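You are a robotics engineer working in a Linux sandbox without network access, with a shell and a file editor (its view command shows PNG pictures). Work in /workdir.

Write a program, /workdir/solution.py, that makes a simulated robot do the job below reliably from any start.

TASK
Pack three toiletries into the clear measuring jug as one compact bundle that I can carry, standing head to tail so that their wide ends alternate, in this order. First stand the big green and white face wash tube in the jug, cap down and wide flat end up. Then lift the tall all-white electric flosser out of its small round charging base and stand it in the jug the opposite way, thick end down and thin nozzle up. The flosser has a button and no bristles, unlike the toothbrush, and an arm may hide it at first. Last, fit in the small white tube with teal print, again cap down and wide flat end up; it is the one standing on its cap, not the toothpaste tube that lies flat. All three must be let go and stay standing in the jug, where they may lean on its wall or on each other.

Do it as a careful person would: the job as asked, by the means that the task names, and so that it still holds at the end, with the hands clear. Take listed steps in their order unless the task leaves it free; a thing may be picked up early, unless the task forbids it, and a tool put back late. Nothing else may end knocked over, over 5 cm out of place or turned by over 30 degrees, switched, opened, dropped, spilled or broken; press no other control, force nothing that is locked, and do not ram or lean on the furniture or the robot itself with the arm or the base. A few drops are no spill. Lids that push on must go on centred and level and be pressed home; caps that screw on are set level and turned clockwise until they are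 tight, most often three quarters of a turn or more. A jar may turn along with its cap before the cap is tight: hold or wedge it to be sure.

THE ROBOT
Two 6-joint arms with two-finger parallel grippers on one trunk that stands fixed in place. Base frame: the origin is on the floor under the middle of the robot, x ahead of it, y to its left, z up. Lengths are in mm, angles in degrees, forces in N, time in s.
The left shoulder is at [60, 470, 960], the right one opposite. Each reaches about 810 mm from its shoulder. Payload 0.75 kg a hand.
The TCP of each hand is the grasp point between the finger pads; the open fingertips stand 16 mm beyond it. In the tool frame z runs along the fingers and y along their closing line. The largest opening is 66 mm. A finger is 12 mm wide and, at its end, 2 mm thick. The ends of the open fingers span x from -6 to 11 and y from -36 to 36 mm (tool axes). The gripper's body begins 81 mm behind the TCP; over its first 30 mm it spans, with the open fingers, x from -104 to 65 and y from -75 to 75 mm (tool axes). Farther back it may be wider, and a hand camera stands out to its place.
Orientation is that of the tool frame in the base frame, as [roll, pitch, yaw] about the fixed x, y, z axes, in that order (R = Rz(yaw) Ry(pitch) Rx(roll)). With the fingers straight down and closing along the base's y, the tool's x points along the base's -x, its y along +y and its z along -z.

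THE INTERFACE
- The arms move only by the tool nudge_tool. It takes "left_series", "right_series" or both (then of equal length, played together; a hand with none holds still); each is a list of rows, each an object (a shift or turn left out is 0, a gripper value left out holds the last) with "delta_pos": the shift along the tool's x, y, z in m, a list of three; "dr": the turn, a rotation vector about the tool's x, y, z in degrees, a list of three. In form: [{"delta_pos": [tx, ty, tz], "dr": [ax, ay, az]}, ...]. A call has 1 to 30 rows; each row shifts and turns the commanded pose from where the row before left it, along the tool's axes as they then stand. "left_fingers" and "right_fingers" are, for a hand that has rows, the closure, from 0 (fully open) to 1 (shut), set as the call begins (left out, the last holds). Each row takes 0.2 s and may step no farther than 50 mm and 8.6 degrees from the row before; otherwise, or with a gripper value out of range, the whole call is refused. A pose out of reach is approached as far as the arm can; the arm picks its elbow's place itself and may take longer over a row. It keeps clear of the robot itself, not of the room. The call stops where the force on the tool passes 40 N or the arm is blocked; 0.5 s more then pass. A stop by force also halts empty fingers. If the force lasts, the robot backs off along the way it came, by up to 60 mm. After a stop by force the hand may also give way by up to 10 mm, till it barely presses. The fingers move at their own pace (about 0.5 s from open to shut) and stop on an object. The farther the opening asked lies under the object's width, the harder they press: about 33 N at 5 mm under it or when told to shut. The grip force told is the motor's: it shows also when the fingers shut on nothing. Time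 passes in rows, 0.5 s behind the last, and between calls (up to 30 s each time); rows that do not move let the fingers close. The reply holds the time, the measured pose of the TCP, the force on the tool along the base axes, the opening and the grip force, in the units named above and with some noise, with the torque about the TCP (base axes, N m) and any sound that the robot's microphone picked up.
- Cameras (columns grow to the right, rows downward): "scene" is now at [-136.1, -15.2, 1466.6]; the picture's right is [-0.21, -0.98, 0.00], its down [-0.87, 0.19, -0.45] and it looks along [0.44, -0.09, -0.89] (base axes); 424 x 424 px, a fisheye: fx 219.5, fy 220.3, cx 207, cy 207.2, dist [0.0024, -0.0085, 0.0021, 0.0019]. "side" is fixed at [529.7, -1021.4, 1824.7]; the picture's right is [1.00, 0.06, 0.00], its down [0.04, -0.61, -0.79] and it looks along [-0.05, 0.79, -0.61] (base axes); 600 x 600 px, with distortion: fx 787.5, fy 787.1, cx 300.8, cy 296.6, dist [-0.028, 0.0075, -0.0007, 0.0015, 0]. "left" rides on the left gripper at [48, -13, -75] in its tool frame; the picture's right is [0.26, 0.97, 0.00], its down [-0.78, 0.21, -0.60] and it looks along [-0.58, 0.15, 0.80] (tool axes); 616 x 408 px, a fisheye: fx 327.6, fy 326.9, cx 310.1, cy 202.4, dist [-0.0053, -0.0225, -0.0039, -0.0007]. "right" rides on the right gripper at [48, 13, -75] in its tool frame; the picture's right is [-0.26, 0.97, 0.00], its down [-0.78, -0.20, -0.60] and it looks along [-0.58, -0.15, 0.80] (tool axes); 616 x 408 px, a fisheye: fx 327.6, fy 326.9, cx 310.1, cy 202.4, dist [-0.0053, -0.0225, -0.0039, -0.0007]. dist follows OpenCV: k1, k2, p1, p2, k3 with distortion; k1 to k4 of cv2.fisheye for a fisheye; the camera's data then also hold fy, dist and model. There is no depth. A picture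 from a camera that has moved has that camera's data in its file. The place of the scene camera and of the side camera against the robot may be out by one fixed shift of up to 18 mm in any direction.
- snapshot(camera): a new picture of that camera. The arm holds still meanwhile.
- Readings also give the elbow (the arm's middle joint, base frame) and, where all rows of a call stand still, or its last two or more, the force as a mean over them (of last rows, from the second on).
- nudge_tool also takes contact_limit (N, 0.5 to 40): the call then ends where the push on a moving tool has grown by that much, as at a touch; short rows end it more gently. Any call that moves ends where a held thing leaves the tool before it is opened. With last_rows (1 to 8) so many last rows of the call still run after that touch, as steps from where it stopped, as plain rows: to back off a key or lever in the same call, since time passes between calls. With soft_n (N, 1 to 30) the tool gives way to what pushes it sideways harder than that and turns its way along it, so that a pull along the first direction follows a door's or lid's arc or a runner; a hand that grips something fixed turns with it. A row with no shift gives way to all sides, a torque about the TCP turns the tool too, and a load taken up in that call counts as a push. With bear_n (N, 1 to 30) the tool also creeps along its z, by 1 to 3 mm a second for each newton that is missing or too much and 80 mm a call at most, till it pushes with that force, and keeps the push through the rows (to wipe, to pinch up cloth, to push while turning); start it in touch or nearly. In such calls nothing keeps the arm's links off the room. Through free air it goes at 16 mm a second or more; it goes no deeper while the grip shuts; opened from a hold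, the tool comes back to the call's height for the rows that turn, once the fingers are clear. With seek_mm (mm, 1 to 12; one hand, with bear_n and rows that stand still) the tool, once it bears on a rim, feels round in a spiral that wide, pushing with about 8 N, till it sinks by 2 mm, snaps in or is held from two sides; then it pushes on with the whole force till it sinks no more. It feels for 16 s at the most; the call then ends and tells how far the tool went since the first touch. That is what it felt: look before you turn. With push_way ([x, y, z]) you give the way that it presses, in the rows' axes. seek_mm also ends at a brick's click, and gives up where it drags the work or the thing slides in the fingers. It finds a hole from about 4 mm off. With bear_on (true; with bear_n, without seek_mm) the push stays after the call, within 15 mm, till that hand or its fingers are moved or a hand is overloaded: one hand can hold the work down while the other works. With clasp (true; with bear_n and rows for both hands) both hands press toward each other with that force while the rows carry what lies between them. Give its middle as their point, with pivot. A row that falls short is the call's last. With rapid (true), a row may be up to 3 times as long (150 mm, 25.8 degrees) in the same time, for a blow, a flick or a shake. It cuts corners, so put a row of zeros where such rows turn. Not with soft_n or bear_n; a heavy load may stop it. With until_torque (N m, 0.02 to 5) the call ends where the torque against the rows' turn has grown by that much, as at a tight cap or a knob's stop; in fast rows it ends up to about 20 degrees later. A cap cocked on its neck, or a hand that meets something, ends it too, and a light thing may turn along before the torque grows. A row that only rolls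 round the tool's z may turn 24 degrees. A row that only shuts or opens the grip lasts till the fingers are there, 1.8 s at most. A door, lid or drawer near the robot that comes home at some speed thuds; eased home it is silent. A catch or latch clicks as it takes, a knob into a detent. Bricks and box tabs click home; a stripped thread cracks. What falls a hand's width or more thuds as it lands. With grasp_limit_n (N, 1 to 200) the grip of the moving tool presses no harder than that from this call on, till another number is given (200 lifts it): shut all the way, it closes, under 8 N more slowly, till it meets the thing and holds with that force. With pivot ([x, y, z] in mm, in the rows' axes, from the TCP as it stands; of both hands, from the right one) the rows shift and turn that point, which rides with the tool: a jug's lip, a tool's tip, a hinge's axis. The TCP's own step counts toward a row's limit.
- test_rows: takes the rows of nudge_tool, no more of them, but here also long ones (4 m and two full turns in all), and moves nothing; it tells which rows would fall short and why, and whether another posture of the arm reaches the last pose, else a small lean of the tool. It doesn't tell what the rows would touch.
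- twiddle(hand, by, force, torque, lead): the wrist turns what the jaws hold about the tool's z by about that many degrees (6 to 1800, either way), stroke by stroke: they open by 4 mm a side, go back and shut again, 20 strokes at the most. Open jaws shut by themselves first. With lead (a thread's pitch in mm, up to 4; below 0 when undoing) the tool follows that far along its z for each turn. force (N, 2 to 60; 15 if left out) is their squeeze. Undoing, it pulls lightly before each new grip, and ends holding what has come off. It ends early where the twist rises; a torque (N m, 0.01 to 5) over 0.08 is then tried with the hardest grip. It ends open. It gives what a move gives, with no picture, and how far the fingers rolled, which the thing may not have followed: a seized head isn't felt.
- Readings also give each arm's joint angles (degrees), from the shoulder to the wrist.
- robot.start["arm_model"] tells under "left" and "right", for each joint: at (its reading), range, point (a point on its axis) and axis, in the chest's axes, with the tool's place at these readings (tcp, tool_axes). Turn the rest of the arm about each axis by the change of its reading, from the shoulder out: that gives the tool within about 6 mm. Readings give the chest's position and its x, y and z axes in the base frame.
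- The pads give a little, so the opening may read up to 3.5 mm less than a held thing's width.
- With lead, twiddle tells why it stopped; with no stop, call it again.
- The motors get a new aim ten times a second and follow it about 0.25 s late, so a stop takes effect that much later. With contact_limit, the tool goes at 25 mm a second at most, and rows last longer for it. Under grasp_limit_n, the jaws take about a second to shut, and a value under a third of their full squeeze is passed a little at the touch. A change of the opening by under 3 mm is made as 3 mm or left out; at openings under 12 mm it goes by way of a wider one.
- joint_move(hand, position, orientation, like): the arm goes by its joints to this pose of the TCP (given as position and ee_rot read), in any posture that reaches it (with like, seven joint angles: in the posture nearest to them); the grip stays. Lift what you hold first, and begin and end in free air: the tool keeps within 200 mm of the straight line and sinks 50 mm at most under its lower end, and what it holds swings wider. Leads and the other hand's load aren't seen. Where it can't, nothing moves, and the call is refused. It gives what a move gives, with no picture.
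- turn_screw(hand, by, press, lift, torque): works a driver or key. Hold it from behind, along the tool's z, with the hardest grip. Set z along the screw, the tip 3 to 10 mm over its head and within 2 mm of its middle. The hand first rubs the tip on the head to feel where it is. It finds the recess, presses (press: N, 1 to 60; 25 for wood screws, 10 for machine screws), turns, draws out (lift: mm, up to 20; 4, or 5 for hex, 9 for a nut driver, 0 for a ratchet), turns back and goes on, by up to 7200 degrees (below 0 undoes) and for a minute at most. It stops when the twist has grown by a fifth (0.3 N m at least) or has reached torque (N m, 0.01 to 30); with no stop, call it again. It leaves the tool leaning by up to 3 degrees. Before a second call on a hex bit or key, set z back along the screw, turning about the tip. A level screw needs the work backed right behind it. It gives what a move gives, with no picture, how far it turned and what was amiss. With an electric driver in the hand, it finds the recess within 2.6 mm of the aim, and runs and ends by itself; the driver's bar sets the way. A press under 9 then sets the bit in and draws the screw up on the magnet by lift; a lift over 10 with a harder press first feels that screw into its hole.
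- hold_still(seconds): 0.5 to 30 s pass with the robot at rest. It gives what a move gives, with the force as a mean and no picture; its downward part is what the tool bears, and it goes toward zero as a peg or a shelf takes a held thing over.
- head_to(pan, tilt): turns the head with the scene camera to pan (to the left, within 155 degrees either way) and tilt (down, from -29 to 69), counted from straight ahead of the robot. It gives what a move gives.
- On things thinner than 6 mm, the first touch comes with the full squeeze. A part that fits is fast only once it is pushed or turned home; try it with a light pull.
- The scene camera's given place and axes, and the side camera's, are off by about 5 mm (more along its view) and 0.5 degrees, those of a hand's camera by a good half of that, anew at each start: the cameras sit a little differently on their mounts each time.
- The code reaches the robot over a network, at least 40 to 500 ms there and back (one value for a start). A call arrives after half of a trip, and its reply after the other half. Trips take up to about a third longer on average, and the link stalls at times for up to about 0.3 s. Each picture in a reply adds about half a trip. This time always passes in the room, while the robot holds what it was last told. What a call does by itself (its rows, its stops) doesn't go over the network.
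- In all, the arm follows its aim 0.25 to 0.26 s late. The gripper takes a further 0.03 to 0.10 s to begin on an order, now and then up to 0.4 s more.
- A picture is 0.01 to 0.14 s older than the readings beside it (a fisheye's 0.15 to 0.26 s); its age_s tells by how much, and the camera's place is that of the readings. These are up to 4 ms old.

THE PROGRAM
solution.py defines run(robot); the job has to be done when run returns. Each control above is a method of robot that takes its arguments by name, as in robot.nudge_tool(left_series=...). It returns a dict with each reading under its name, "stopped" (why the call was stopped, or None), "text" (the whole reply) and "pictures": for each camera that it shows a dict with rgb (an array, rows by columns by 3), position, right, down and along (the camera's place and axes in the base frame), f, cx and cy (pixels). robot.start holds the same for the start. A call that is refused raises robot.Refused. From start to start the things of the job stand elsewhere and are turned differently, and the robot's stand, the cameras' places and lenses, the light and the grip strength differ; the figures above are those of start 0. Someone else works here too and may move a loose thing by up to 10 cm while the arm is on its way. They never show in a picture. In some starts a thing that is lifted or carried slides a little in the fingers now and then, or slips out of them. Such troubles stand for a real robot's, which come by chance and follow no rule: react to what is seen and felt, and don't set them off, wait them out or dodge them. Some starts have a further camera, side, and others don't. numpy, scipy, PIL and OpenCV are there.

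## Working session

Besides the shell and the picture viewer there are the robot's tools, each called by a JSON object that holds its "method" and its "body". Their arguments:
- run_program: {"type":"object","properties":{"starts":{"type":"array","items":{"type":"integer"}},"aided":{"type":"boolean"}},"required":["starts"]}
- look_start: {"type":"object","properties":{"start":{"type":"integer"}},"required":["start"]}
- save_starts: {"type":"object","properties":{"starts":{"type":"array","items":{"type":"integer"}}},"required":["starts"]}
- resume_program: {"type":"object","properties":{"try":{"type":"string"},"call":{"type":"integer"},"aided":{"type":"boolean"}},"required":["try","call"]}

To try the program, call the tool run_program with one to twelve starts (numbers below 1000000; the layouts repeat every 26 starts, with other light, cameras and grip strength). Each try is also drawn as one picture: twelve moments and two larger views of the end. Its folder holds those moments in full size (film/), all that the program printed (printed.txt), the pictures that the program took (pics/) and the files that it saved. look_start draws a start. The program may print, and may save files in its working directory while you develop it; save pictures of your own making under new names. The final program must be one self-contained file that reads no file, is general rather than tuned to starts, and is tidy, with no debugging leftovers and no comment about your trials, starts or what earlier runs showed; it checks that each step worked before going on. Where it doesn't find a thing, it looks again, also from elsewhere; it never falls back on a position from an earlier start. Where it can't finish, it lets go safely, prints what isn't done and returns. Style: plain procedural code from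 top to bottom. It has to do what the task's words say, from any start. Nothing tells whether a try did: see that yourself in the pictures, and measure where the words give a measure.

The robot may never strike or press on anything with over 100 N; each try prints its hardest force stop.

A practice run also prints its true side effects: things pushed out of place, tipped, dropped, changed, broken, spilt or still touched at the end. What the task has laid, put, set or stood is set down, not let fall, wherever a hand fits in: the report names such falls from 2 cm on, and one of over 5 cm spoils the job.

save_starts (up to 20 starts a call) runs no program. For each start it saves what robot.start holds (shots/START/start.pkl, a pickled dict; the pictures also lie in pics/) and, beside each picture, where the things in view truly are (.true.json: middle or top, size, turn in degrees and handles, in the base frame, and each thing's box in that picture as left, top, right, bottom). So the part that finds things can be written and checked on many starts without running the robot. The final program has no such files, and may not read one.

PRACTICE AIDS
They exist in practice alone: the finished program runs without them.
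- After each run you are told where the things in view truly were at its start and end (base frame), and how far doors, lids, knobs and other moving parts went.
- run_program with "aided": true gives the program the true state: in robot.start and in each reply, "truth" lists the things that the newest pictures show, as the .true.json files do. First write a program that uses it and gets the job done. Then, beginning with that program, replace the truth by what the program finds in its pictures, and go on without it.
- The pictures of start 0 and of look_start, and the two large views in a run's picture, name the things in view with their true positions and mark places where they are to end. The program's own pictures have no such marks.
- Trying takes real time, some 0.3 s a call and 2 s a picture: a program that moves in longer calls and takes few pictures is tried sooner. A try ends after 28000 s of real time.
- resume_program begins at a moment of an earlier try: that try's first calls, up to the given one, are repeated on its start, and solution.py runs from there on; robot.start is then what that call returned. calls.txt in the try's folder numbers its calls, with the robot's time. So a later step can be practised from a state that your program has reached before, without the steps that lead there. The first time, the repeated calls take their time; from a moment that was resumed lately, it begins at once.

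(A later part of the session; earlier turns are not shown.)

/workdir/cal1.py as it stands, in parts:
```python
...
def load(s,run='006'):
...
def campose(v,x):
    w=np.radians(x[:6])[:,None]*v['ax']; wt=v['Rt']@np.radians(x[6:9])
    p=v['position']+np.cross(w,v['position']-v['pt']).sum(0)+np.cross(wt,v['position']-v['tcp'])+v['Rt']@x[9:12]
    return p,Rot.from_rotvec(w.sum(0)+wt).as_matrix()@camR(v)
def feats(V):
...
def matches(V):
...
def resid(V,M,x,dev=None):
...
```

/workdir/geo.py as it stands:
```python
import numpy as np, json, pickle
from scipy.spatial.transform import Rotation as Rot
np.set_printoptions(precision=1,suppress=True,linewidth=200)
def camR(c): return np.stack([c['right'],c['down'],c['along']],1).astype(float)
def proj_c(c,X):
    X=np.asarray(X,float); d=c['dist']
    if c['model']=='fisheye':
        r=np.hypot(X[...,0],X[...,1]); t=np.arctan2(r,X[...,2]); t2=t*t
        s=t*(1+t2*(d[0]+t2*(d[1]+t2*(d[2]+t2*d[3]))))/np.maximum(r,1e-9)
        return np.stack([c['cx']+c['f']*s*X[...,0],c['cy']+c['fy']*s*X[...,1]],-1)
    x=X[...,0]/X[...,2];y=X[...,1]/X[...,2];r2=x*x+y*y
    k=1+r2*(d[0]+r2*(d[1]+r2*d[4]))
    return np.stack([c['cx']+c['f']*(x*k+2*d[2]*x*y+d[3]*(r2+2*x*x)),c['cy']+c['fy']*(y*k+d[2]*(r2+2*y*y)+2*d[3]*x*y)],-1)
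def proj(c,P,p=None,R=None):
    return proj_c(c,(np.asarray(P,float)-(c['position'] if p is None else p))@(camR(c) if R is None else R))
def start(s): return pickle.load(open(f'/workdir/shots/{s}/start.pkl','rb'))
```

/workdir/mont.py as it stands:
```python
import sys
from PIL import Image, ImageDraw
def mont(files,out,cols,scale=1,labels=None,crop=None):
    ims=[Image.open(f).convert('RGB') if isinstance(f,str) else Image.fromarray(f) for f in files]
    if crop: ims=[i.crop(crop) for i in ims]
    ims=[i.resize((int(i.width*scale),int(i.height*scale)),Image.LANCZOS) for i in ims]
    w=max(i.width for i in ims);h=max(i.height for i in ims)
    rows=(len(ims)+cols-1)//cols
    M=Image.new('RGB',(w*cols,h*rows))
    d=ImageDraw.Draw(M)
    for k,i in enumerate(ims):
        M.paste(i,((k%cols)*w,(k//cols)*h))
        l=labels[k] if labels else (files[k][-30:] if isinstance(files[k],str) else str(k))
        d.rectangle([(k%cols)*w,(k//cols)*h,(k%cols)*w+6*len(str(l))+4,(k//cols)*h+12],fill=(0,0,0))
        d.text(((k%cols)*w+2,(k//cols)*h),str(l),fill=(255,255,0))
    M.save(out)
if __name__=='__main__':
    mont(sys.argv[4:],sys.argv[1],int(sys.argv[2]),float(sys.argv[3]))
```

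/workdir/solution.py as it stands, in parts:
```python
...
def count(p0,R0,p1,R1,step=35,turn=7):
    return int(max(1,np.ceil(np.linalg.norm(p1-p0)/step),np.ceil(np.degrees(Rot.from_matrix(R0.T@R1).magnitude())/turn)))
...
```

View /workdir/v/a.png

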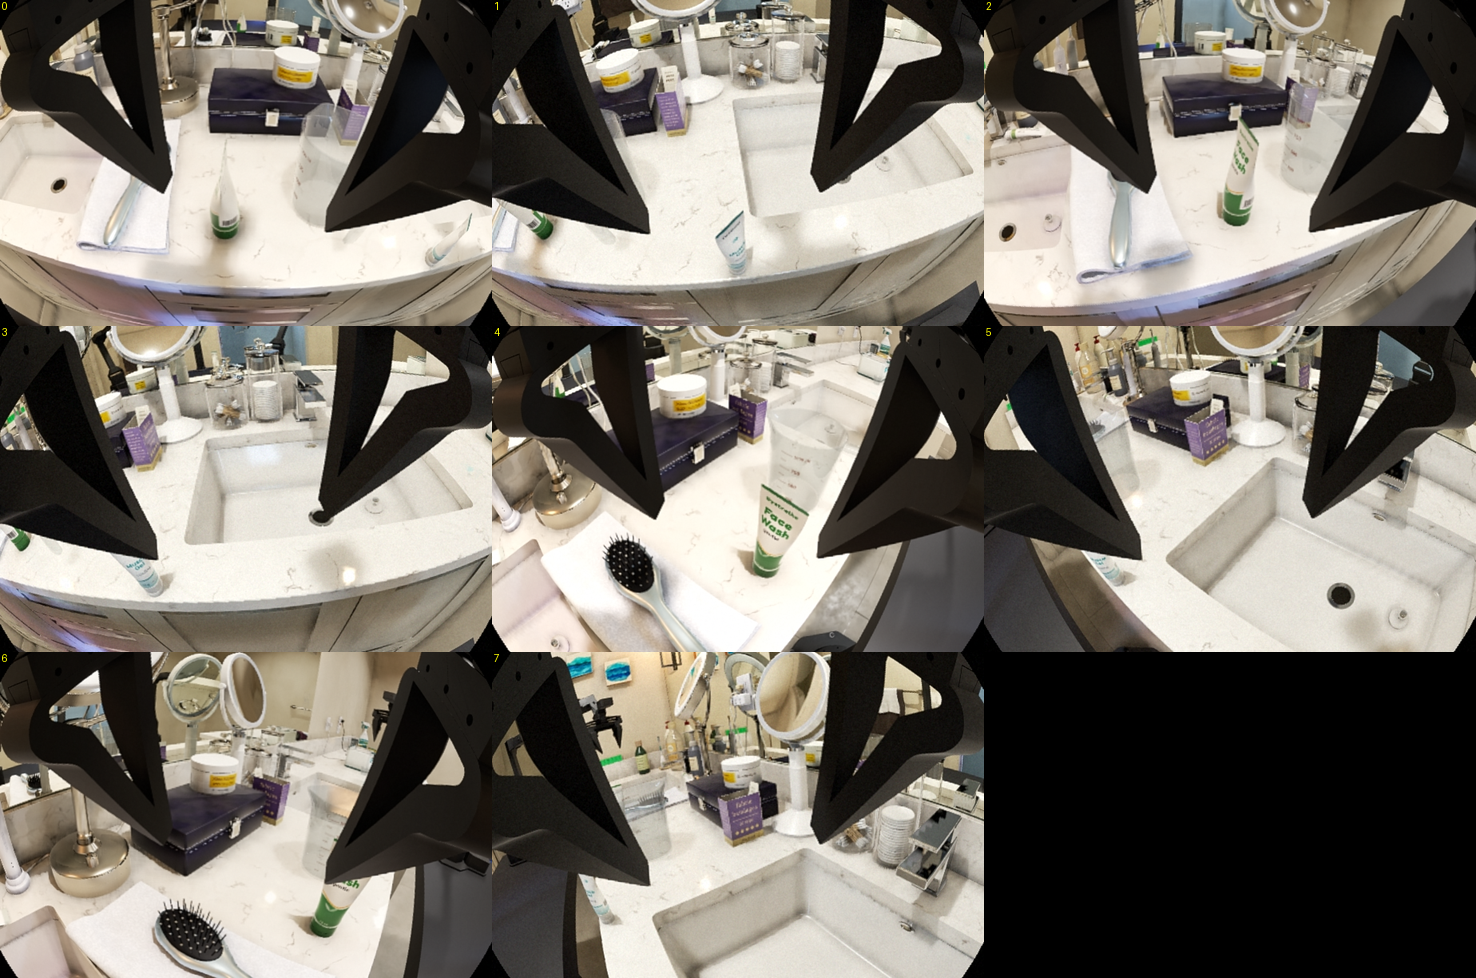

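```bash
cd /workdir; cat > cache.py <<'E'
from cal1 import *
def solve(f,x,scs,prior):
    for sc in scs:
        for it in range(4):
            e=f(x);Jm=np.stack([(f(x+1e-3*d)-e)/1e-3 for d in np.eye(len(x))],1)
            w=1/(1+(e/sc)**2)**2/max(sc,1)**2*4
            H=Jm.T@(Jm*w[:,None])+np.diag(1/prior**2)
            x=x-np.linalg.solve(H,Jm.T@(w*e)+x/prior**2)
    return x,np.sqrt(np.diag(np.linalg.inv(H)))
for s in (1,3,6,9,16,22):
    V=load(s);feats(V);M=matches(V)
    f=lambda x:np.concatenate(resid(V,M,x))
    sig=np.tile(np.r_[1.5,.7,.7,[3]*3,[.4]*3,[3]*3],2)
    x,sd=solve(f,np.zeros(24),(20,10,5,3,1.5,1),sig)
    T={}
    for v in V:
        for t in v['truth']: T[t['name']]=t
        if v['name']=='scene': v['p'],v['R']=np.array(v['position']),camR(v)
        else: v['p'],v['R']=campose(v,x[:12] if v['name']=='left' else x[12:])
    pickle.dump((V,T,x),open(f'v/cal{s}.pkl','wb'))
    print(s,x[:12],x[12:]);print('   sd',sd[:12],sd[12:])
for k in T: print(T[k])
E
python3 cache.py | cut -c1-220
cat > rect.py <<'E'
from geo import *
import cv2
def rect(v,c,w,z0,z1,sc=4,grid=10):
    c=np.r_[c[:2],0];d=c-v['p'];d[2]=0;d/=np.linalg.norm(d);u=np.array([d[1],-d[0],0])
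    a,z=np.meshgrid(np.arange(-w,w,1/sc),np.arange(z1,z0,-1/sc))
    P=c+a[...,None]*u+z[...,None]*[0,0,1]
    uv=proj(v,P,v['p'],v['R']).astype(np.float32)
    im=cv2.remap(v['rgb'],uv[...,0],uv[...,1],cv2.INTER_CUBIC)
    for zz in range(int(np.ceil(z0/grid))*grid,int(z1),grid):
        y=int((z1-zz)*sc);im[y:y+1,:8]=(255,0,0);im[y:y+1,w*sc-2:w*sc+3]=(255,0,0)
        if zz%20==0: cv2.putText(im,str(zz),(9,y+4),0,.35,(255,0,0))
    for aa in range(-w//10*10,w,10):
        x=int((aa+w)*sc)
        if x>=0: im[::6,x]=(0,0,255)
    return im
E
python3 -c "
from rect import *
from mont import mont
I=[]
for s in (3,9):
    V,T,x=pickle.load(open(f'v/cal{s}.pkl','rb'))
    I+=[rect(v,T['power flosser']['centre'],35,890,1170,3) for v in V[-3:]]
mont(I,'v/a.png',6)
"
```

```text
1 [-1.2 -0.3 -0.4  4.3  2.1 -3.6 -0.3 -0.3  0.1  0.4  1.   1.9] [-0.5  0.4 -0.5  3.4  0.1 -0.7 -0.1 -0.  -0.  -0.8  1.5 -2.9]
   sd [0.1 0.1 0.1 0.  0.1 0.4 0.  0.  0.4 0.3 0.2 0.3] [0.1 0.1 0.2 0.  0.2 0.4 0.  0.1 0.4 0.5 0.5 0.7]
3 [-0.5  0.  -0.2  0.3  0.4  1.2  0.1  0.5 -0.   2.   0.5 -0.2] [-1.2 -0.1 -0.   3.3 -0.7  0.8 -0.1  0.3  0.  -3.3 -2.4  2.2]
   sd [0.1 0.1 0.1 0.  0.1 0.4 0.  0.  0.4 0.3 0.3 0.4] [0.1 0.1 0.2 0.  0.2 0.4 0.  0.1 0.4 0.5 0.6 0.7]
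6 [-0.4  0.2  0.  -1.   1.4 -3.5  0.1  0.3  0.1 -0.  -1.2 -1.2] [ 0.5 -1.   1.1 -3.1 -0.7  0.9  0.2 -0.   0.   5.5  2.9  0.6]
   sd [0.1 0.1 0.1 0.  0.1 0.4 0.  0.  0.4 0.3 0.3 0.3] [0.1 0.1 0.2 0.  0.2 0.4 0.1 0.1 0.4 0.4 0.5 0.7]
9 [-1.1 -0.3  0.8 -1.2  2.6  1.3 -0.1 -0.2 -0.   0.9 -0.3 -3.5] [ 1.9  0.1  0.3 -0.4 -3.9  2.8  0.1  0.2  0.  -2.1 -2.9 -5.4]
   sd [0.1 0.1 0.1 0.  0.1 0.4 0.  0.  0.4 0.3 0.1 0.4] [0.1 0.1 0.1 0.  0.1 0.4 0.  0.1 0.4 0.4 0.4 0.6]
16 [ 1.6  0.4 -0.8 -2.2 -1.3  1.6 -0.1  0.2 -0.1 -1.5  3.3  7.2] [ 0.5 -0.3  0.2 -2.5  1.4  2.4  0.1  0.1  0.1  5.8 -2.  -3.4]
   sd [0.1 0.1 0.1 0.  0.  0.4 0.  0.  0.4 0.3 0.2 0.3] [0.1 0.1 0.1 0.  0.1 0.4 0.1 0.  0.4 0.3 0.4 0.5]
22 [-1.7  0.2 -0.9  3.5  3.5 -0.1 -0.2  0.2  0.   0.2  0.6  3.2] [ 2.   0.6 -0.5 -3.1 -1.  -1.1 -0.3  0.1 -0.  -4.3 -2.4  1.4]
   sd [0.1 0.1 0.1 0.  0.1 0.4 0.  0.  0.4 0.3 0.2 0.4] [0.1 0.1 0.1 0.  0.1 0.4 0.1 0.  0.4 0.3 0.4 0.5]
{'name': 'face wash tube', 'centre': [378.0, 13.0, 970.0], 'size': [62.0, 40.0, 140.0], 'yaw': -141.0, 'tilt': 0, 'foot_top_z': [900.0, 1040.0]}
{'name': 'jug', 'top': [512.0, -45.0, 904.0], 'size': [72.0, 72.0], 'yaw': 102.0}
{'name': 'power flosser', 'centre': [778.0, 316.0, 1036.0], 'size': [30.0, 30.0, 237.0], 'yaw': -78.0, 'tilt': 0, 'foot_top_z': [917.0, 1155.0]}
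{'name': 'muscle gel tube', 'centre': [523.0, -175.0, 956.0], 'size': [40.0, 26.0, 112.0], 'yaw': -137.0, 'tilt': 0, 'foot_top_z': [900.0, 1012.0]}
{'name': 'hairbrush', 'centre': [444.0, 172.0, 930.0], 'size': [235.0, 66.0, 44.0], 'yaw': -7.0, 'tilt': 3, 'foot_top_z': [907.0, 954.0]}
{'name': 'white face cloth', 'centre': [479.0, 190.0, 907.0], 'corners': [[639.0, 136.0, 908.0], [620.0, 280.0, 915.0], [320.0, 239.0, 916.0], [336.0, 98.0, 905.0]], 'top_z': 927.0, 'own_corners': [[336.0, 98.0, 905.0], 
{'name': 'measuring jug', 'centre': [509.0, -31.0, 972.0], 'size': [173.0, 120.0, 145.0], 'yaw': 102.0, 'tilt': 0, 'foot_top_z': [900.0, 1045.0], 'handles': [[491.0, 48.0, 980.0]]}
{'name': 'box clasp', 'centre': [602.0, -52.0, 944.0], 'handles': [[601.0, -53.0, 933.0]], 'moves': 'turns', 'axis': [-0.02, 1.0, 0.0], 'pivot': [604.0, -52.0, 960.0], 'now': -0.0, 'shut_open': [0.0, 80.0]}
{'name': 'bandage box', 'centre': [628.0, -220.0, 951.0], 'size': [37.0, 78.0, 102.0], 'yaw': -90.0, 'tilt': 0, 'foot_top_z': [900.0, 1002.0]}
{'name': 'wrapped bandage', 'centre': [645.0, -219.0, 954.0], 'corners': [[667.0, -234.0, 1010.0], [667.0, -204.0, 1010.0], [614.0, -204.0, 902.0], [614.0, -234.0, 902.0]], 'top_z': 1010.0, 'own_corners': [[614.0, -204.0
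{'name': 'mirror light knob', 'centre': [681.0, 192.0, 955.0], 'handles': [[681.0, 192.0, 956.0]], 'moves': 'turns', 'axis': [0.0, 0.0, -1.0], 'pivot': [681.0, 192.0, 946.0], 'now': 0.0, 'shut_open': [0.0, 90.0]}
{'name': 'lighted mirror head', 'centre': [727.0, 179.0, 1282.0], 'handles': [[789.0, 173.0, 1391.0]], 'moves': 'turns', 'axis': [0.1, 1.0, 0.0], 'pivot': [727.0, 179.0, 1282.0], 'now': 29.6, 'shut_open': [-10.0, 32.0]}
{'name': 'white mirror head', 'centre': [758.0, -258.0, 1197.0], 'handles': [[786.0, -255.0, 1288.0]], 'moves': 'turns', 'axis': [-0.1, 0.99, 0.0], 'pivot': [758.0, -258.0, 1197.0], 'now': 17.1, 'shut_open': [-15.0, 35.0
{'name': 'flosser button', 'centre': [764.0, 313.0, 1039.0], 'handles': [[762.0, 312.0, 1039.0]], 'moves': 'slides', 'axis': [0.98, 0.21, 0.0], 'now': -0.0, 'shut_open': [0.0, 2.0]}
{'name': 'lighted make-up mirror', 'centre': [727.0, 179.0, 1096.0], 'size': [322.0, 140.0, 392.0], 'yaw': -96.0, 'tilt': 0, 'foot_top_z': [900.0, 1292.0]}
{'name': 'tall pad jar lid', 'centre': [784.0, -490.0, 1081.0], 'size': [82.0, 82.0, 32.0], 'yaw': -90.0, 'tilt': 0, 'foot_top_z': [1065.0, 1097.0]}
{'name': 'main tap lever', 'centre': [750.0, -584.0, 1010.0], 'handles': [[679.0, -584.0, 1018.0]], 'moves': 'turns', 'axis': [0.0, 1.0, 0.0], 'pivot': [775.0, -584.0, 1000.0], 'now': -0.0, 'shut_open': [0.0, 24.0]}
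{'name': 'soap pump', 'centre': [780.0, 442.0, 1095.0], 'handles': [[782.0, 442.0, 1112.0]], 'moves': 'slides', 'axis': [0.0, 0.0, -1.0], 'now': -0.0, 'shut_open': [0.0, 12.0]}
{'name': 'toothpaste tube', 'centre': [721.0, 420.0, 912.0], 'size': [24.0, 36.0, 127.0], 'yaw': 88.0, 'tilt': 90, 'foot_top_z': [899.0, 924.0]}
{'name': 'corner tap lever', 'centre': [751.0, 538.0, 1010.0], 'handles': [[679.0, 538.0, 1018.0]], 'moves': 'turns', 'axis': [0.0, 1.0, 0.0], 'pivot': [775.0, 538.0, 1000.0], 'now': -0.0, 'shut_open': [0.0, 24.0]}
{'name': 'hand soap bottle', 'centre': [782.0, 442.0, 982.0], 'size': [62.0, 62.0, 164.0], 'yaw': -70.0, 'tilt': 0, 'foot_top_z': [900.0, 1064.0]}
{'name': 'toothpaste cap', 'centre': [723.0, 480.0, 912.0], 'size': [23.0, 23.0, 16.0], 'yaw': 88.0, 'tilt': 90, 'foot_top_z': [900.0, 923.0]}
{'name': 'flosser base', 'centre': [778.0, 316.0, 912.0], 'size': [54.0, 54.0, 24.0], 'yaw': -90.0, 'tilt': 0, 'foot_top_z': [900.0, 924.0]}
{'name': 'flosser base cord', 'centre': [820.0, 160.0, 999.0], 'corners': [[822.0, 91.0, 1183.0], [792.0, 294.0, 906.0], [792.0, 294.0, 906.0], [822.0, 91.0, 1183.0]], 'top_z': 1183.0}
{'name': 'mirror cord', 'centre': [802.0, 67.0, 1041.0], 'corners': [[823.0, 50.0, 1226.0], [798.0, 150.0, 911.0], [794.0, 152.0, 912.0], [804.0, 34.0, 1012.0]], 'top_z': 1228.0}
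```

View /workdir/v/a.png

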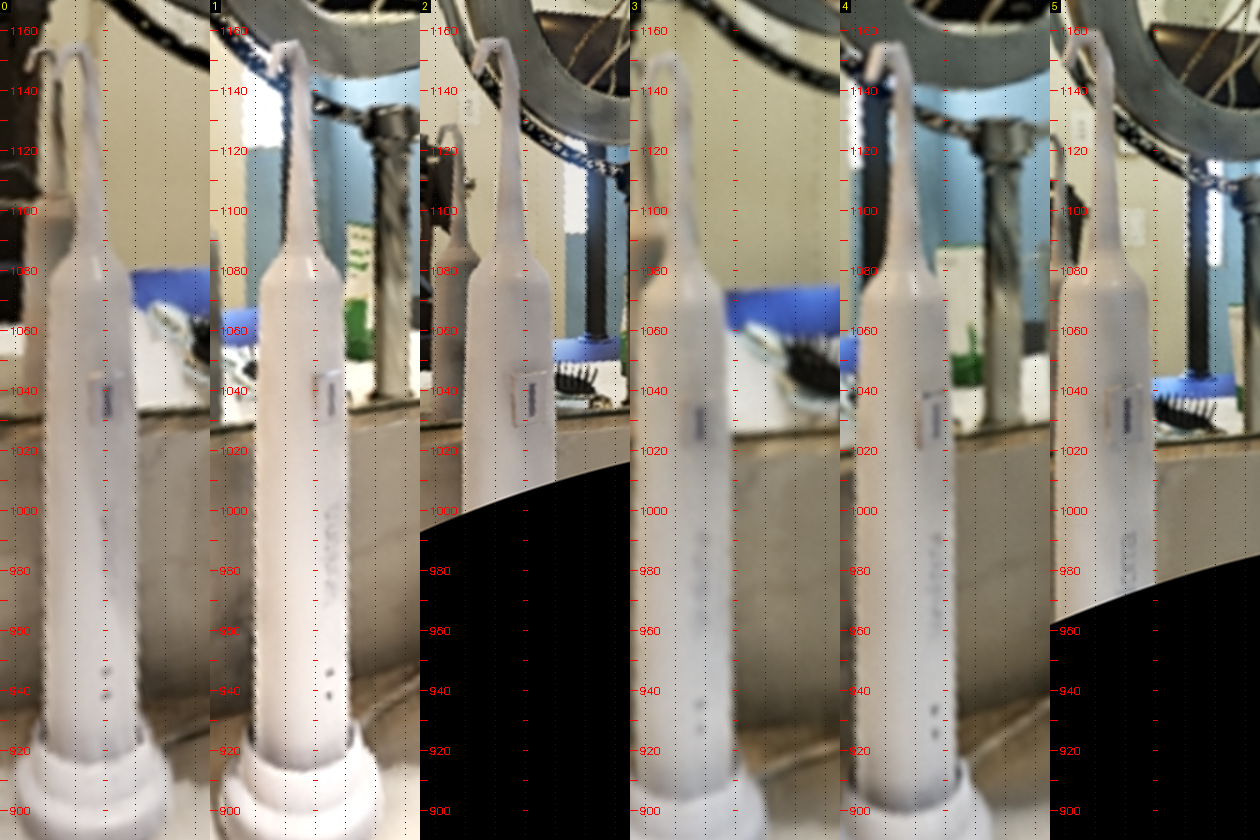

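```bash
cd /workdir; python3 -c "
from rect import *
from mont import mont
I=[]
for s,n,k in ((3,'face wash tube',4),(3,'face wash tube',0),(3,'face wash tube',2),(3,'muscle gel tube',1),(1,'muscle gel tube',1),(6,'muscle gel tube',1),(16,'muscle gel tube',1)):
    V,T,x=pickle.load(open(f'v/cal{s}.pkl','rb'))
    I+=[rect(V[k],T[n]['centre'],38,875,1060,3)]
mont(I,'v/a.png',7)
"
```

```text
(no output)
```

View /workdir/v/a.png

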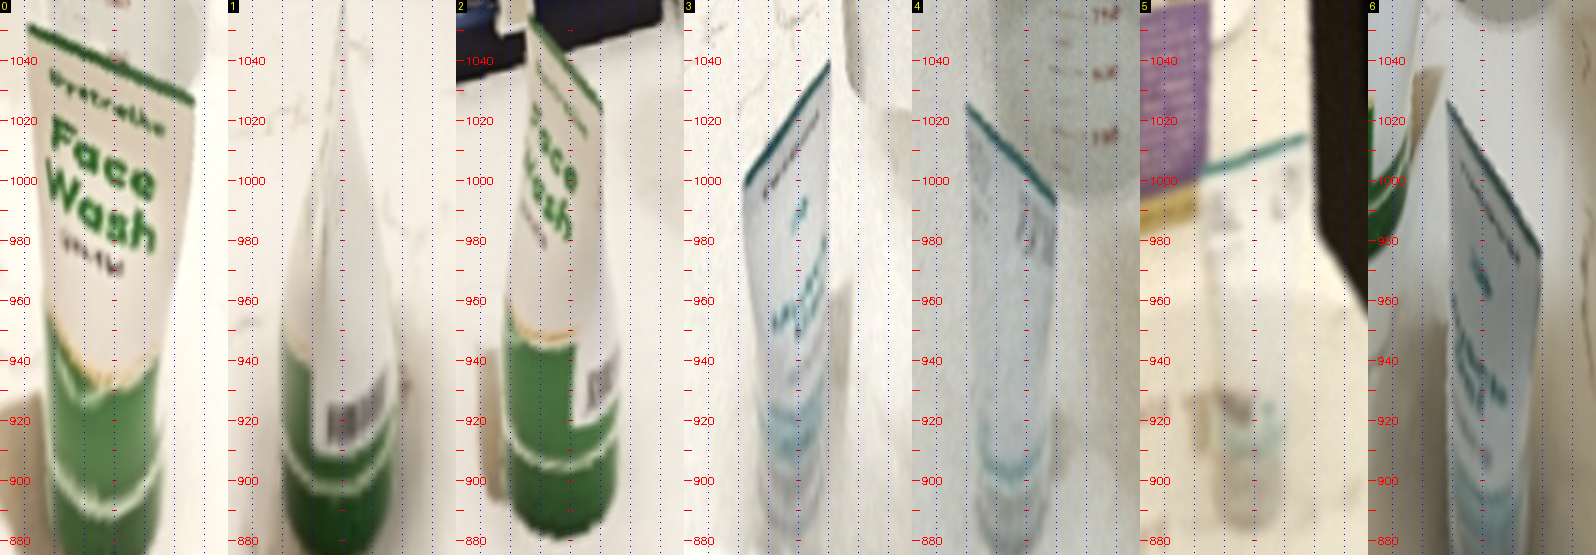

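```bash
cd /workdir; cat > ba.py <<'E'
from cal1 import *
from scipy.sparse import coo_matrix
from scipy.sparse.csgraph import connected_components
import sys
def match2(V):
    M=[];bf=cv2.BFMatcher();off=np.cumsum([0]+[len(v['uv']) for v in V])
    for i,j in itertools.combinations(range(len(V)),2):
        a,b=V[i],V[j]
        m=np.array([(p.queryIdx,p.trainIdx) for p,q in bf.knnMatch(a['des'],b['des'],k=2) if p.distance<0.85*q.distance])
        keep=np.linalg.norm(a['uv'][m[:,0]]-b['uv'][m[:,1]],axis=1)>4
        M.append(m[keep]+[off[i],off[j]])
    return np.concatenate(M),np.concatenate([v['ray'] for v in V]),np.concatenate([[k]*len(v['uv']) for k,v in enumerate(V)])
NP=15
def cam(v,x):
    x=x[:NP] if v['name']=='left' else x[NP:2*NP]
    y=x[:12].copy()
    com=v['tcp']-110*v['Rt'][:,2]
    g=(np.cross(com-v['pt'],[0,0,-1])*v['ax']).sum(1)
    y[1]+=x[12]*(g[1]-v['g0'][1])/100;y[2]+=x[13]*(g[2]-v['g0'][2])/100;y[3:5]+=x[14]*g[3:5]/100
    return campose(v,y)
def world(V,x,ray,own):
    P=[cam(v,x) for v in V];p=np.array([a for a,b in P]);R=np.array([b for a,b in P])
    return p[own],np.einsum('nij,nj->ni',R[own],ray)
def epi(V,x,M,ray,own):
    p,A=world(V,x,ray[M[:,0]],own[M[:,0]]);q,B=world(V,x,ray[M[:,1]],own[M[:,1]])
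    t=q-p;t/=np.linalg.norm(t,axis=1)[:,None];n1=np.cross(t,A);n2=np.cross(t,B)
    return (n1*B).sum(1)/np.sqrt((n1*n1).sum(1)+(n2*n2).sum(1))*327
def tri(p,d,tr,w):
    Q=(np.eye(3)-d[:,:,None]*d[:,None,:])*w[:,None,None];n=tr.max()+1
    A=np.zeros((n,3,3))+1e-12*np.eye(3);b=np.zeros((n,3));np.add.at(A,tr,Q);np.add.at(b,tr,np.einsum('nij,nj->ni',Q,p))
    return np.linalg.solve(A,b[...,None])[...,0]
def solve(f,x,scs,prior):
    for sc in scs:
        for it in range(3):
            e=f(x);Jm=np.stack([(f(x+1e-3*d)-e)/1e-3 for d in np.eye(len(x))],1)
            w=1/(1+(e/sc)**2)**2/max(sc,1)**2*4
            H=Jm.T@(Jm*w[:,None])+np.diag(1/prior**2)
            x=x-np.linalg.solve(H,Jm.T@(w*e)+x/prior**2)
    return x,np.sqrt(np.diag(np.linalg.inv(H)))
def ba(V,sig,plane=True,verb=True):
    for v in V: v['g0']=np.array([0,250*np.sign(v['ax'][1]@np.cross(v['tcp']-v['pt'][1],[0,0,-1])),200*np.sign(v['ax'][1]@np.cross(v['tcp']-v['pt'][1],[0,0,-1]))])
    M,ray,own=match2(V);sig=np.r_[sig,sig,20]
    x,sd=solve(lambda x:epi(V,x,M,ray,own),np.zeros(len(sig)),(20,10,5,3,1.5),sig)
    M=M[abs(epi(V,x,M,ray,own))<2]
    _,lab=connected_components(coo_matrix((np.ones(len(M)),M.T),shape=(len(ray),)*2),directed=False)
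    idx=np.unique(M);tr=np.unique(lab[idx],return_inverse=True)[1];ray=ray[idx];own=own[idx]
    w=np.ones(len(tr))
    for sc in (6,4,2.5,1.5,1):
        p,d=world(V,x,ray,own);X=tri(p,d,tr,w);dep=((X[tr]-p)*d).sum(1)
        ok=(dep>80)&(dep<2500);dep=np.clip(dep,80,2500)
        e=np.linalg.norm(np.cross(X[tr]-p,d),axis=1)/dep*327
        w=(400/dep)**2/(1+(e/sc)**2)
        on=(abs(X[:,2]-900-x[-1])<4*sc)&(X[:,0]>200)&(X[:,0]<600)&plane
        def f(x):
            p,d=world(V,x,ray,own);X=tri(p,d,tr,w)
            return np.r_[(np.cross(X[tr]-p,d)/dep[:,None]*327)[ok].ravel(),(X[on,2]-900-x[-1])/3]
        x,sd=solve(f,x,(sc,),sig)
    left=np.array([v['name']=='left' for v in V])[own];good=ok&(e<1)
    nl=np.bincount(tr,good&left);nr=np.bincount(tr,good&~left)
    if verb: print('obs',good.sum(),'med',np.median(e[ok]).round(2),'cross',((nl>0)&(nr>0)).sum(),((nl+nr>2)&(nl>0)&(nr>0)).sum(),'plane',on.sum(),x[-1].round(1),'\n L',x[:NP],'\n R',x[NP:-1],'\n sd',sd[:NP])
    return x,X
if __name__=='__main__':
  for s in (1,3,6,9,16,22):
    V,T,_=pickle.load(open(f'v/cal{s}.pkl','rb'));W=[v for v in V if v['name']!='scene']
    t0=time.time();x,X=ba(W,np.r_[1,.7,.7,[3]*3,[.3]*3,[2.5]*3,.2,.2,.5]);print(s,time.time()-t0)
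    for v in W: v['p'],v['R']=cam(v,x)
    pickle.dump((V,T,x),open(f'v/ba{s}.pkl','wb'))
E
python3 ba.py
```

```text
obs 1447 med 0.43 cross 66 6 plane 75 2.8 
 L [-1.7 -0.1 -0.6  4.3  2.2 -3.6 -0.3 -0.3  0.1  0.3  1.   2.1  0.   0.1 -0. ] 
 R [-0.6 -0.3  0.7  3.3 -0.8 -0.7 -0.4  0.3  0.  -2.2 -1.1 -4.7  0.  -0.  -0.2] 
 sd [0.1 0.1 0.1 0.  0.1 0.3 0.  0.  0.3 0.3 0.2 0.4 0.  0.  0.1]
1 4.480424165725708
obs 1400 med 0.46 cross 35 1 plane 61 3.2 
 L [ 1.1  0.3 -0.5  0.2  0.7  1.2  0.1  0.5 -0.   2.3 -0.4 -1.4 -0.  -0.  -0.1] 
 R [ 0.  -0.2 -0.3  3.2 -0.3  0.9 -0.1 -0.1  0.  -0.3 -2.3  3.  -0.   0.  -0.2] 
 sd [0.1 0.1 0.1 0.  0.1 0.3 0.  0.  0.3 0.2 0.2 0.4 0.  0.  0.1]
3 4.559592962265015
obs 1401 med 0.48 cross 36 1 plane 96 2.4 
 L [-0.7 -0.   0.1 -1.   1.4 -3.6 -0.1  0.3  0.   0.4 -1.4 -0.8  0.  -0.  -0.2] 
 R [ 0.4  0.1 -0.3 -3.2  0.4  1.1  0.2  0.1  0.   3.3  2.7 -5.9  0.   0.2 -0.7] 
 sd [0.1 0.1 0.1 0.  0.  0.3 0.  0.  0.3 0.2 0.2 0.4 0.  0.  0.1]
6 4.279329776763916
obs 1414 med 0.47 cross 52 8 plane 77 0.5 
 L [-0.9 -0.3  0.7 -1.2  2.5  1.3 -0.3 -0.2 -0.   1.6 -0.6 -3.9 -0.1 -0.  -0.1] 
 R [ 1.8  0.2  0.5 -0.4 -3.8  2.9  0.1  0.2  0.  -2.6 -2.6 -1.3  0.  -0.2  0.5] 
 sd [0.1 0.1 0.1 0.  0.  0.3 0.  0.  0.3 0.3 0.2 0.4 0.  0.  0.1]
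9 4.144041299819946
obs 1662 med 0.43 cross 56 3 plane 156 3.3 
 L [ 1.6  0.4 -1.  -2.2 -1.2  1.6 -0.   0.2 -0.1 -1.1  3.9  6.8 -0.   0.1 -0.2] 
 R [ 0.2 -0.4  0.  -2.3  1.4  2.2  0.2  0.1  0.   5.9 -1.5 -4.9  0.   0.1 -0.4] 
 sd [0.1 0.1 0.1 0.  0.  0.3 0.  0.  0.3 0.2 0.2 0.4 0.  0.  0.1]
16 4.397138833999634
obs 1584 med 0.43 cross 60 6 plane 128 2.1 
 L [-1.8  0.4 -1.   3.5  3.5 -0.1 -0.2  0.1  0.   0.5  0.9  3.2 -0.  -0.1  0.1] 
 R [ 1.9  0.3 -0.4 -3.1 -1.  -1.1 -0.2  0.1  0.  -3.9 -2.   0.1  0.1  0.  -0.3] 
 sd [0.  0.1 0.1 0.  0.  0.3 0.  0.  0.3 0.2 0.2 0.4 0.  0.  0.1]
22 4.12614369392395
```

```bash
cd /workdir; cat > ftip.py <<'E'
from cal1 import *
D=[]
for s in (1,3,6,9,16,22):
    V,T,x=pickle.load(open(f'v/ba{s}.pkl','rb'))
    for hi,h in enumerate(('left','right')):
        W=[v for v in V if v['name']==h]
        m=(np.max([v['rgb'].max(2) for v in W],0)<90).astype(np.uint8)
        n,lab,st,_=cv2.connectedComponentsWithStats(m)
        tips=[]
        for k in np.argsort(-st[1:,4])[:2]+1:
            yy,xx=np.nonzero(lab==k);side=np.sign(xx.mean()-308)
            ok=(abs(xx-308)<200);sc=(-yy-side*xx*1.0)[ok];j=sc>=sc.max()-1.5
            tips.append((xx[ok][j].mean(),yy[ok][j].mean()))
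        tips=np.array(sorted(tips));v=W[0]
        D.append((h,s,tips,v,v['Rt'].T@(v['position']-v['tcp']),v['Rt'].T@camR(v),x[15*hi+6:15*hi+12]))
for use in (0,1):
  def res(P):
    P=np.array([[P[0],-P[1],P[2]],[P[0],P[1],P[2]]]);o=[]
    for h,s,tips,v,p,R,y in D:
        Q=Rot.from_rotvec(y[:3]*use,degrees=True).as_matrix()
        o.append((proj(v,P,Q@p+y[3:]*use,Q@R)-tips).ravel())
    return np.array(o)
  r=least_squares(lambda P:res(P).ravel(),[0,33,16]);print(use,r.x,res(r.x).std(0));print(res(r.x).T)
E
python3 ftip.py
```

```text
0 [ 3.9 36.1 21.3] [7.1 3.9 3.7 4.7]
[[ -0.    2.9  -4.8   0.5  -9.3  -0.6  -8.6  -5.3  12.  -15.9   3.2   4.2]
 [ -1.4   4.8  -7.9  -1.1   3.2  -4.8   4.   -0.2   2.5  -4.2   0.4   4.6]
 [ -1.1   4.6  -1.   -6.7  -6.5   6.8  -1.   -2.1  -2.1  -3.   -2.4  -3.5]
 [ -2.8   6.5  -7.2   3.1   2.2  -5.    3.8  -0.3  -1.1  -6.2  -2.3   8. ]]
1 [ 6.8 34.  15.1] [2.4 5.  2.2 4.7]
[[ -3.9   3.7  -1.1   0.9  -2.6  -1.5  -2.3  -3.2  -4.9  -4.1  -1.3   1.6]
 [  1.3  -6.9  -2.6   2.2   4.4  -3.2   4.1 -10.    4.9   2.2   5.3  -5.5]
 [ -0.2   0.3  -1.2   1.   -1.5  -6.9  -1.8   1.9  -3.6  -2.4  -0.6  -1.1]
 [  0.   -5.6  -2.7   5.    3.4  -0.6   2.3 -10.7   4.1   4.1   3.4  -4.4]]
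```

```bash
cd /workdir; mkdir -p src
cat > src/a_base.py <<'E'
"""Pack the face wash, the flosser and the small tube into the measuring jug.

Lengths are in mm and angles in degrees. A pose is a pair (position, rotation matrix).
The dict `job` holds the robot, the state of its arms and what is known about the things.
"""
import itertools

import cv2
import numpy as np
from scipy.sparse import coo_matrix
from scipy.sparse.csgraph import connected_components
from scipy.spatial.transform import Rotation

HANDS = ("left", "right")
OTHER = {"left": "right", "right": "left"}
SIDE = {"left": 1, "right": -1}
UP = np.array([0.0, 0.0, 1.0])
WIDEST = 66.0


# ---------------------------------------------------------------- geometry

def turn(vector):
    """Rotation matrices for rotation vectors given in degrees."""
    vector = np.asarray(vector, float)
    matrices = Rotation.from_rotvec(vector.reshape(-1, 3), degrees=True).as_matrix()
    return matrices.reshape(vector.shape + (3,))


def turn_between(first, second):
    """The rotation vector, in the axes of `first`, that leads to `second`."""
    return Rotation.from_matrix(first.T @ second).as_rotvec(degrees=True)


def about(axis, angle):
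    return turn(np.multiply.outer(angle, np.eye(3)[axis]))


def apply(matrix, vector):
    return np.einsum("...ij,...j->...i", matrix, vector)


def length(vector):
    return np.sqrt(np.sum(np.square(vector), axis=-1))


def unit(vector):
    return vector / np.maximum(length(vector), 1e-9)[..., None]


def bearing(vector):
    return np.degrees(np.arctan2(vector[..., 1], vector[..., 0]))


def wrapped(angle, period=360):
    return (angle + period / 2) % period - period / 2


def pointing(heading, dip):
    """Tool axes with the fingers along `heading`, `dip` below level, closing level."""
    return about(2, heading) @ about(1, np.asarray(dip) + 90)


def between(start, end, count):
    """`count` poses evenly spaced after `start`, the last of them being `end`."""
    share = np.arange(1, count + 1)[:, None] / count
    positions = start[0] + share * (end[0] - start[0])
    return list(zip(positions, start[1] @ turn(share * turn_between(start[1], end[1]))))


# ---------------------------------------------------------------- the arms

def joint_lines(job, hand, reply):
    """The direction of each of the six joints' axes and a point on it, in the base frame."""
    model = job["robot"].start["arm_model"][hand]
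    rotation, shift = np.eye(3), np.array(reply["chest position"], float)
    axes, points = [], []
    changes = np.array(reply[hand + "_joint angles"]) - model["at"]
    for axis, point, change in zip(np.array(model["axis"]), np.array(model["point"]), changes):
        if axis.any():
            axes.append(rotation @ axis)
            points.append(rotation @ point + shift)
            step = turn(axis * change)
            shift = shift + rotation @ (point - step @ point)
            rotation = rotation @ step
    return np.array(axes), np.array(points)


def correction(axes, points, offsets):
    """The rigid motion (rotation, shift) that takes the hand as read to the hand as it is."""
    steps = turn(axes * offsets[..., :6, None])
    rotation, shift = np.eye(3), np.zeros(3)
    for joint in range(6):
        step, point = steps[..., joint, :, :], points[..., joint, :]
        shift = shift + apply(rotation, point - apply(step, point))
        rotation = rotation @ step
    return rotation, shift


def take_readings(job, reply):
    for hand in HANDS:
        arm = job[hand]
        angles = Rotation.from_euler("xyz", reply[hand + "_ee_rot"], degrees=True)
        arm["read"] = np.array(reply[hand + "_position"], float), angles.as_matrix()
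        arm["axes"], arm["points"] = joint_lines(job, hand, reply)
        arm["opening"] = reply[hand + "_opening"]
        arm.setdefault("aim", arm["read"])
    return reply


def where(job, hand):
    """The pose at which the hand truly is."""
    arm = job[hand]
    rotation, shift = correction(arm["axes"], arm["points"], arm["offsets"])
    return rotation @ arm["read"][0] + shift, rotation @ arm["read"][1]


def drive(job, hand, poses, step=30.0, keep_lag=False, **options):
    """Move through true poses. With keep_lag the aim stays as far ahead of the tool as it is.

    Returns why the move was stopped, or None.
    """
    arm = job[hand]
    rotation, shift = correction(arm["axes"], arm["points"], arm["offsets"])
    lag, twist = np.zeros(3), np.eye(3)
    if keep_lag:
        lag, twist = arm["aim"][0] - arm["read"][0], arm["aim"][1] @ arm["read"][1].T
    rows, aim = [], arm["aim"]
    for position, axes in poses:
        goal = rotation.T @ (position - shift) + lag, twist @ rotation.T @ axes
        size = max(length(goal[0] - aim[0]), 4 * length(turn_between(aim[1], goal[1])), 1)
        for pose in between(aim, goal, int(np.ceil(size / step))):
            rows.append({"delta_pos": (aim[1].T @ (pose[0] - aim[0]) / 1000).tolist(),
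                         "dr": turn_between(aim[1], pose[1]).tolist()})
            aim = pose
    arm["aim"] = aim
    for first in range(0, len(rows), 30):
        series = {hand + "_series": rows[first:first + 30]}
        reply = take_readings(job, job["robot"].nudge_tool(**series, **options))
        if reply["stopped"]:
            arm["aim"] = arm["read"]
            return reply["stopped"]
    return None


def settle(job, hand, pose, tolerance=1.5, tries=4):
    """Work off what the soft joints leave between the tool and `pose`."""
    for _ in range(tries):
        position, axes = where(job, hand)
        if length(position - pose[0]) < tolerance and length(turn_between(axes, pose[1])) < tolerance / 2:
            break
        stopped = drive(job, hand, [pose], step=10, keep_lag=True)
        if stopped:
            return stopped
    return None


def set_fingers(job, hand, opening, **options):
    closure = float(np.clip(1 - opening / WIDEST, 0, 1))
    orders = {hand + "_series": [{}, {}], hand + "_fingers": closure}
    reply = take_readings(job, job["robot"].nudge_tool(**orders, **options))
    if reply["stopped"]:
        job[hand]["aim"] = job[hand]["read"]

E
cat > src/b_cam.py <<'E'

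# ---------------------------------------------------------------- cameras

def photograph(job, hand):
    """A picture from a hand's camera, with the posture in which the arm took it."""
    view = dict(job["robot"].snapshot(camera=hand)["pictures"][hand], hand=hand)
    view.update({key: job[hand][key] for key in ("read", "axes", "points", "opening")})
    view["frame"] = np.array([view["right"], view["down"], view["along"]], float).T
    view["place"], view["sight"] = camera_poses([view], job[hand]["offsets"][None])
    view["place"], view["sight"] = view["place"][0], view["sight"][0]
    return view


def camera_poses(views, offsets):
    """True places and axes of cameras. Offsets: six joints, the mount's turn, the mount's shift."""
    axes, points, place, frame = (np.array([view[key] for view in views], float)
                                  for key in ("axes", "points", "position", "frame"))
    tool = np.array([view["read"][1] for view in views])
    rotation, shift = correction(axes, points, offsets)
    return (apply(rotation, place + apply(tool, offsets[:, 9:])) + shift,
            rotation @ turn(apply(tool, offsets[:, 6:9])) @ frame)


def lens(view, angle):
    square, (k1, k2, k3, k4) = angle * angle, view["dist"]
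    return 1 + square * (k1 + square * (k2 + square * (k3 + square * k4)))


def project(view, points):
    """Columns and rows at which points of the base frame show in a fisheye picture."""
    x, y, z = np.moveaxis(((points - view["place"]) @ view["sight"]).astype(np.float32), -1, 0)
    radius = np.hypot(x, y) + 1e-6
    angle = np.minimum(np.arctan2(radius, z), 1.3)
    scale = angle * lens(view, angle) / radius
    return view["cx"] + view["f"] * scale * x, view["cy"] + view["fy"] * scale * y


def pixel_rays(view, pixels):
    """Unit directions, in the camera's axes, along which pixels look."""
    flat = (pixels - [view["cx"], view["cy"]]) / [view["f"], view["fy"]]
    angle = radius = length(flat)
    for _ in range(8):
        angle = radius / lens(view, angle)
    return np.column_stack([unit(flat) * np.sin(angle)[:, None], np.cos(angle)])


# ---------------------------------------------------------------- calibration

OFFSET_SPREAD = np.array([1, 0.7, 0.7, 3, 3, 3, 0.3, 0.3, 0.3, 2.5, 2.5, 2.5])


def matched_features(job, views):
    """Features of all views as rays and view numbers, and the pairs of them that look alike."""
    sift, matcher = cv2.SIFT_create(contrastThreshold=0.015), cv2.BFMatcher()
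    pixels, looks = [], []
    for view in views:
        grey = cv2.cvtColor(view["rgb"], cv2.COLOR_RGB2GRAY)
        keys, look = sift.detectAndCompute(grey, job[view["hand"]]["unhidden"])
        pixels.append(np.array([key.pt for key in keys]))
        looks.append(np.sqrt(look / look.sum(axis=1, keepdims=True)))
    counts = [len(found) for found in pixels]
    first = np.cumsum([0] + counts)
    pairs = []
    for i, j in itertools.combinations(range(len(views)), 2):
        for best, second in matcher.knnMatch(looks[i], looks[j], k=2):
            moved = length(pixels[i][best.queryIdx] - pixels[j][best.trainIdx]) > 4
            if best.distance < 0.85 * second.distance and moved:
                pairs.append((first[i] + best.queryIdx, first[j] + best.trainIdx))
    rays = np.concatenate([pixel_rays(view, found) for view, found in zip(views, pixels)])
    return rays, np.repeat(np.arange(len(views)), counts), np.array(pairs)


def robust_steps(errors, guess, spread, scale):
    """Gauss-Newton steps on errors in pixels, of which those far over `scale` hardly count."""
    for _ in range(3):
        error = errors(guess)
        slope = np.array([errors(guess + 1e-3 * way) - error for way in np.eye(len(guess))]) / 1e-3
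        weight = (2 / scale / (1 + (error / scale) ** 2)) ** 2
        normal = (slope * weight) @ slope.T + np.diag(spread ** -2.0)
        guess = guess - np.linalg.solve(normal, slope @ (weight * error) + guess / spread ** 2)
    return guess


def triangulate(places, rays, track, weight):
    across = (np.eye(3) - rays[:, :, None] * rays[:, None, :]) * weight[:, None, None]
    normal, side = np.zeros((track.max() + 1, 3, 3)), np.zeros((track.max() + 1, 3))
    np.add.at(normal, track, across)
    np.add.at(side, track, apply(across, places))
    return np.linalg.solve(normal + 1e-12 * np.eye(3), side[..., None])[..., 0]


def calibrate(job, views):
    """Find the joints' and camera mounts' offsets, and the counter's height, from the views.

    The offsets are those under which the lines of sight to the same features meet.
    Returns how many lines of sight agree.
    """
    for hand in HANDS:
        brightest = np.max([view["rgb"].max(axis=2) for view in views if view["hand"] == hand], axis=0)
        job[hand]["unhidden"] = cv2.erode(np.uint8(brightest > 75), np.ones((7, 7)))
    rays, owner, pairs = matched_features(job, views)
    arm_of = [HANDS.index(view["hand"]) for view in views]
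    focal = views[0]["f"]

    def sight_lines(guess, chosen):
        places, sights = camera_poses(views, guess[:24].reshape(2, 12)[arm_of])
        return places[owner[chosen]], apply(sights[owner[chosen]], rays[chosen])

    def pair_errors(guess):
        places, lines = sight_lines(guess, pairs)
        normals = np.cross(unit(places[:, 1] - places[:, 0])[:, None], lines)
        return focal * np.sum(normals[:, 0] * lines[:, 1], axis=1) / length(normals.reshape(-1, 6))

    def track_errors(guess):
        places, lines = sight_lines(guess, chosen)
        points = triangulate(places, lines, track, weight)
        misses = focal * np.cross(points[track] - places, lines) / depth[:, None]
        heights = points[on_counter, 2] - job["counter"] - guess[24]
        return np.r_[misses[usable].ravel(), heights / 3]

    guess, spread = np.zeros(25), np.r_[OFFSET_SPREAD, OFFSET_SPREAD, 20]
    for scale in (20, 10, 5, 3, 1.5):
        guess = robust_steps(pair_errors, guess, spread, scale)
    pairs = pairs[np.abs(pair_errors(guess)) < 2]
    links = coo_matrix((np.ones(len(pairs)), pairs.T), shape=(len(rays), len(rays)))
    chosen = np.unique(pairs)
    track = np.unique(connected_components(links, directed=False)[1][chosen], return_inverse=True)[1]
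    weight = np.ones(len(track))
    for scale in (10, 6, 4, 2.5, 1.5, 1):
        places, lines = sight_lines(guess, chosen)
        points = triangulate(places, lines, track, weight)
        depth = np.sum((points[track] - places) * lines, axis=1)
        usable, depth = (depth > 80) & (depth < 2500), np.clip(depth, 80, 2500)
        miss = focal * length(np.cross(points[track] - places, lines)) / depth
        weight = (400 / depth) ** 2 / (1 + (miss / scale) ** 2)
        on_counter = np.abs(points[:, 2] - job["counter"] - guess[24]) < 4 * scale
        on_counter &= (points[:, 0] > 200) & (points[:, 0] < 600)
        guess = robust_steps(track_errors, guess, spread, scale)
    job["left"]["offsets"], job["right"]["offsets"] = guess[:12], guess[12:24]
    job["counter"] += guess[24]
    for view, place, sight in zip(views, *camera_poses(views, guess[:24].reshape(2, 12)[arm_of])):
        view["place"], view["sight"] = place, sight
    return int(np.sum(usable & (miss < 1)))

E
cat > src/probe1.py <<'E'
import pickle,time
SURVEY=[((250,0,1135),0,65),((250,150,1160),-15,80),((230,260,1130),-35,60),((230,300,1150),5,55),((350,300,1160),-65,80),((420,380,1140),-70,50),((380,440,1170),-15,40)]
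PARK=((280,450,1180),0,65)
def spose(hand,s):
    (x,y,z),h,d=s
    return np.array([x,y*SIDE[hand],z],float),pointing(h*SIDE[hand],d)
def run(robot):
    job={'robot':robot,'counter':900.0}
    for h in HANDS: job[h]={'offsets':np.zeros(12)}
    take_readings(job,robot.start)
    T={t['name']:t for t in robot.start['truth']}
    views=[]
    print(drive(job,'right',[spose('right',PARK)],40))
    for h in HANDS:
        for s in SURVEY:
            st=drive(job,h,[spose(h,s)],40)
            views.append(photograph(job,h))
            if st: print(st)
            e=job[h]['read'][0]-spose(h,s)[0]
            if length(e)>15: print(h,s,e)
        drive(job,h,[spose(h,PARK)],40)
    robot.head_to(pan=0,tilt=45)
    sc=robot.snapshot(camera='scene');T.update({t['name']:t for t in sc['truth']})
    t0=time.time();n=calibrate(job,views)
    print(n,job['counter'],np.round(job['left']['offsets'],1),np.round(job['right']['offsets'],1),time.time()-t0)
    extra=[]
    if FINGERS:
        set_fingers(job,'left',20)
        for h,d,roll in ((0,80,0),(-90,80,0),(-45,80,0),(-90,10,0),(-60,30,0)):
            P=np.array([330.,60,1150]),pointing(h,d)
            drive(job,'left',[P]);settle(job,'left',P)
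            Q=np.array([330.,-80,1120]),pointing(90,25)
            drive(job,'right',[Q])
            extra.append((photograph(job,'right'),where(job,'left'),job['left']['opening']))
    pickle.dump((views,T,sc['pictures']['scene'],{h:job[h] for h in HANDS},job['counter'],extra),open('log.pkl','wb'))
E
cat > build.sh <<'E'
#!/bin/bash
cd /workdir; cat "$@" > solution.py; python3 -m py_compile solution.py
E
chmod +x build.sh; echo "FINGERS=True" > /tmp/f.py; ./build.sh src/a_base.py src/b_cam.py src/probe1.py /tmp/f.py
python3 -c "
from solution import *
print(pointing(0,90).round(2)); print(pointing(30,0).round(2))
import pickle
am,L=pickle.load(open('runs/006_start3/log.pkl','rb')); print(L[0][1].keys())"
```

```text
[[-1.  0.  0.]
 [ 0.  1.  0.]
 [-0.  0. -1.]]
[[ 0.   -0.5   0.87]
 [ 0.    0.87  0.5 ]
 [-1.    0.    0.  ]]
dict_keys(['stopped', 'text', 'clock', 'left_position', 'left_ee_rot', 'left_force', 'left_mean force', 'left_wrist_torque', 'left_opening', 'left_grip_force', 'left_joint angles', 'left_elbow', 'right_position', 'right_ee_rot', 'right_force', 'right_mean force', 'right_wrist_torque', 'right_opening', 'right_grip_force', 'right_joint angles', 'right_elbow', "left joints allow a turn about the tool's z of", "right joints allow a turn about the tool's z of", 'chest position', 'chest axes', 'head pan, tilt', 'truth', 'pictures'])
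```

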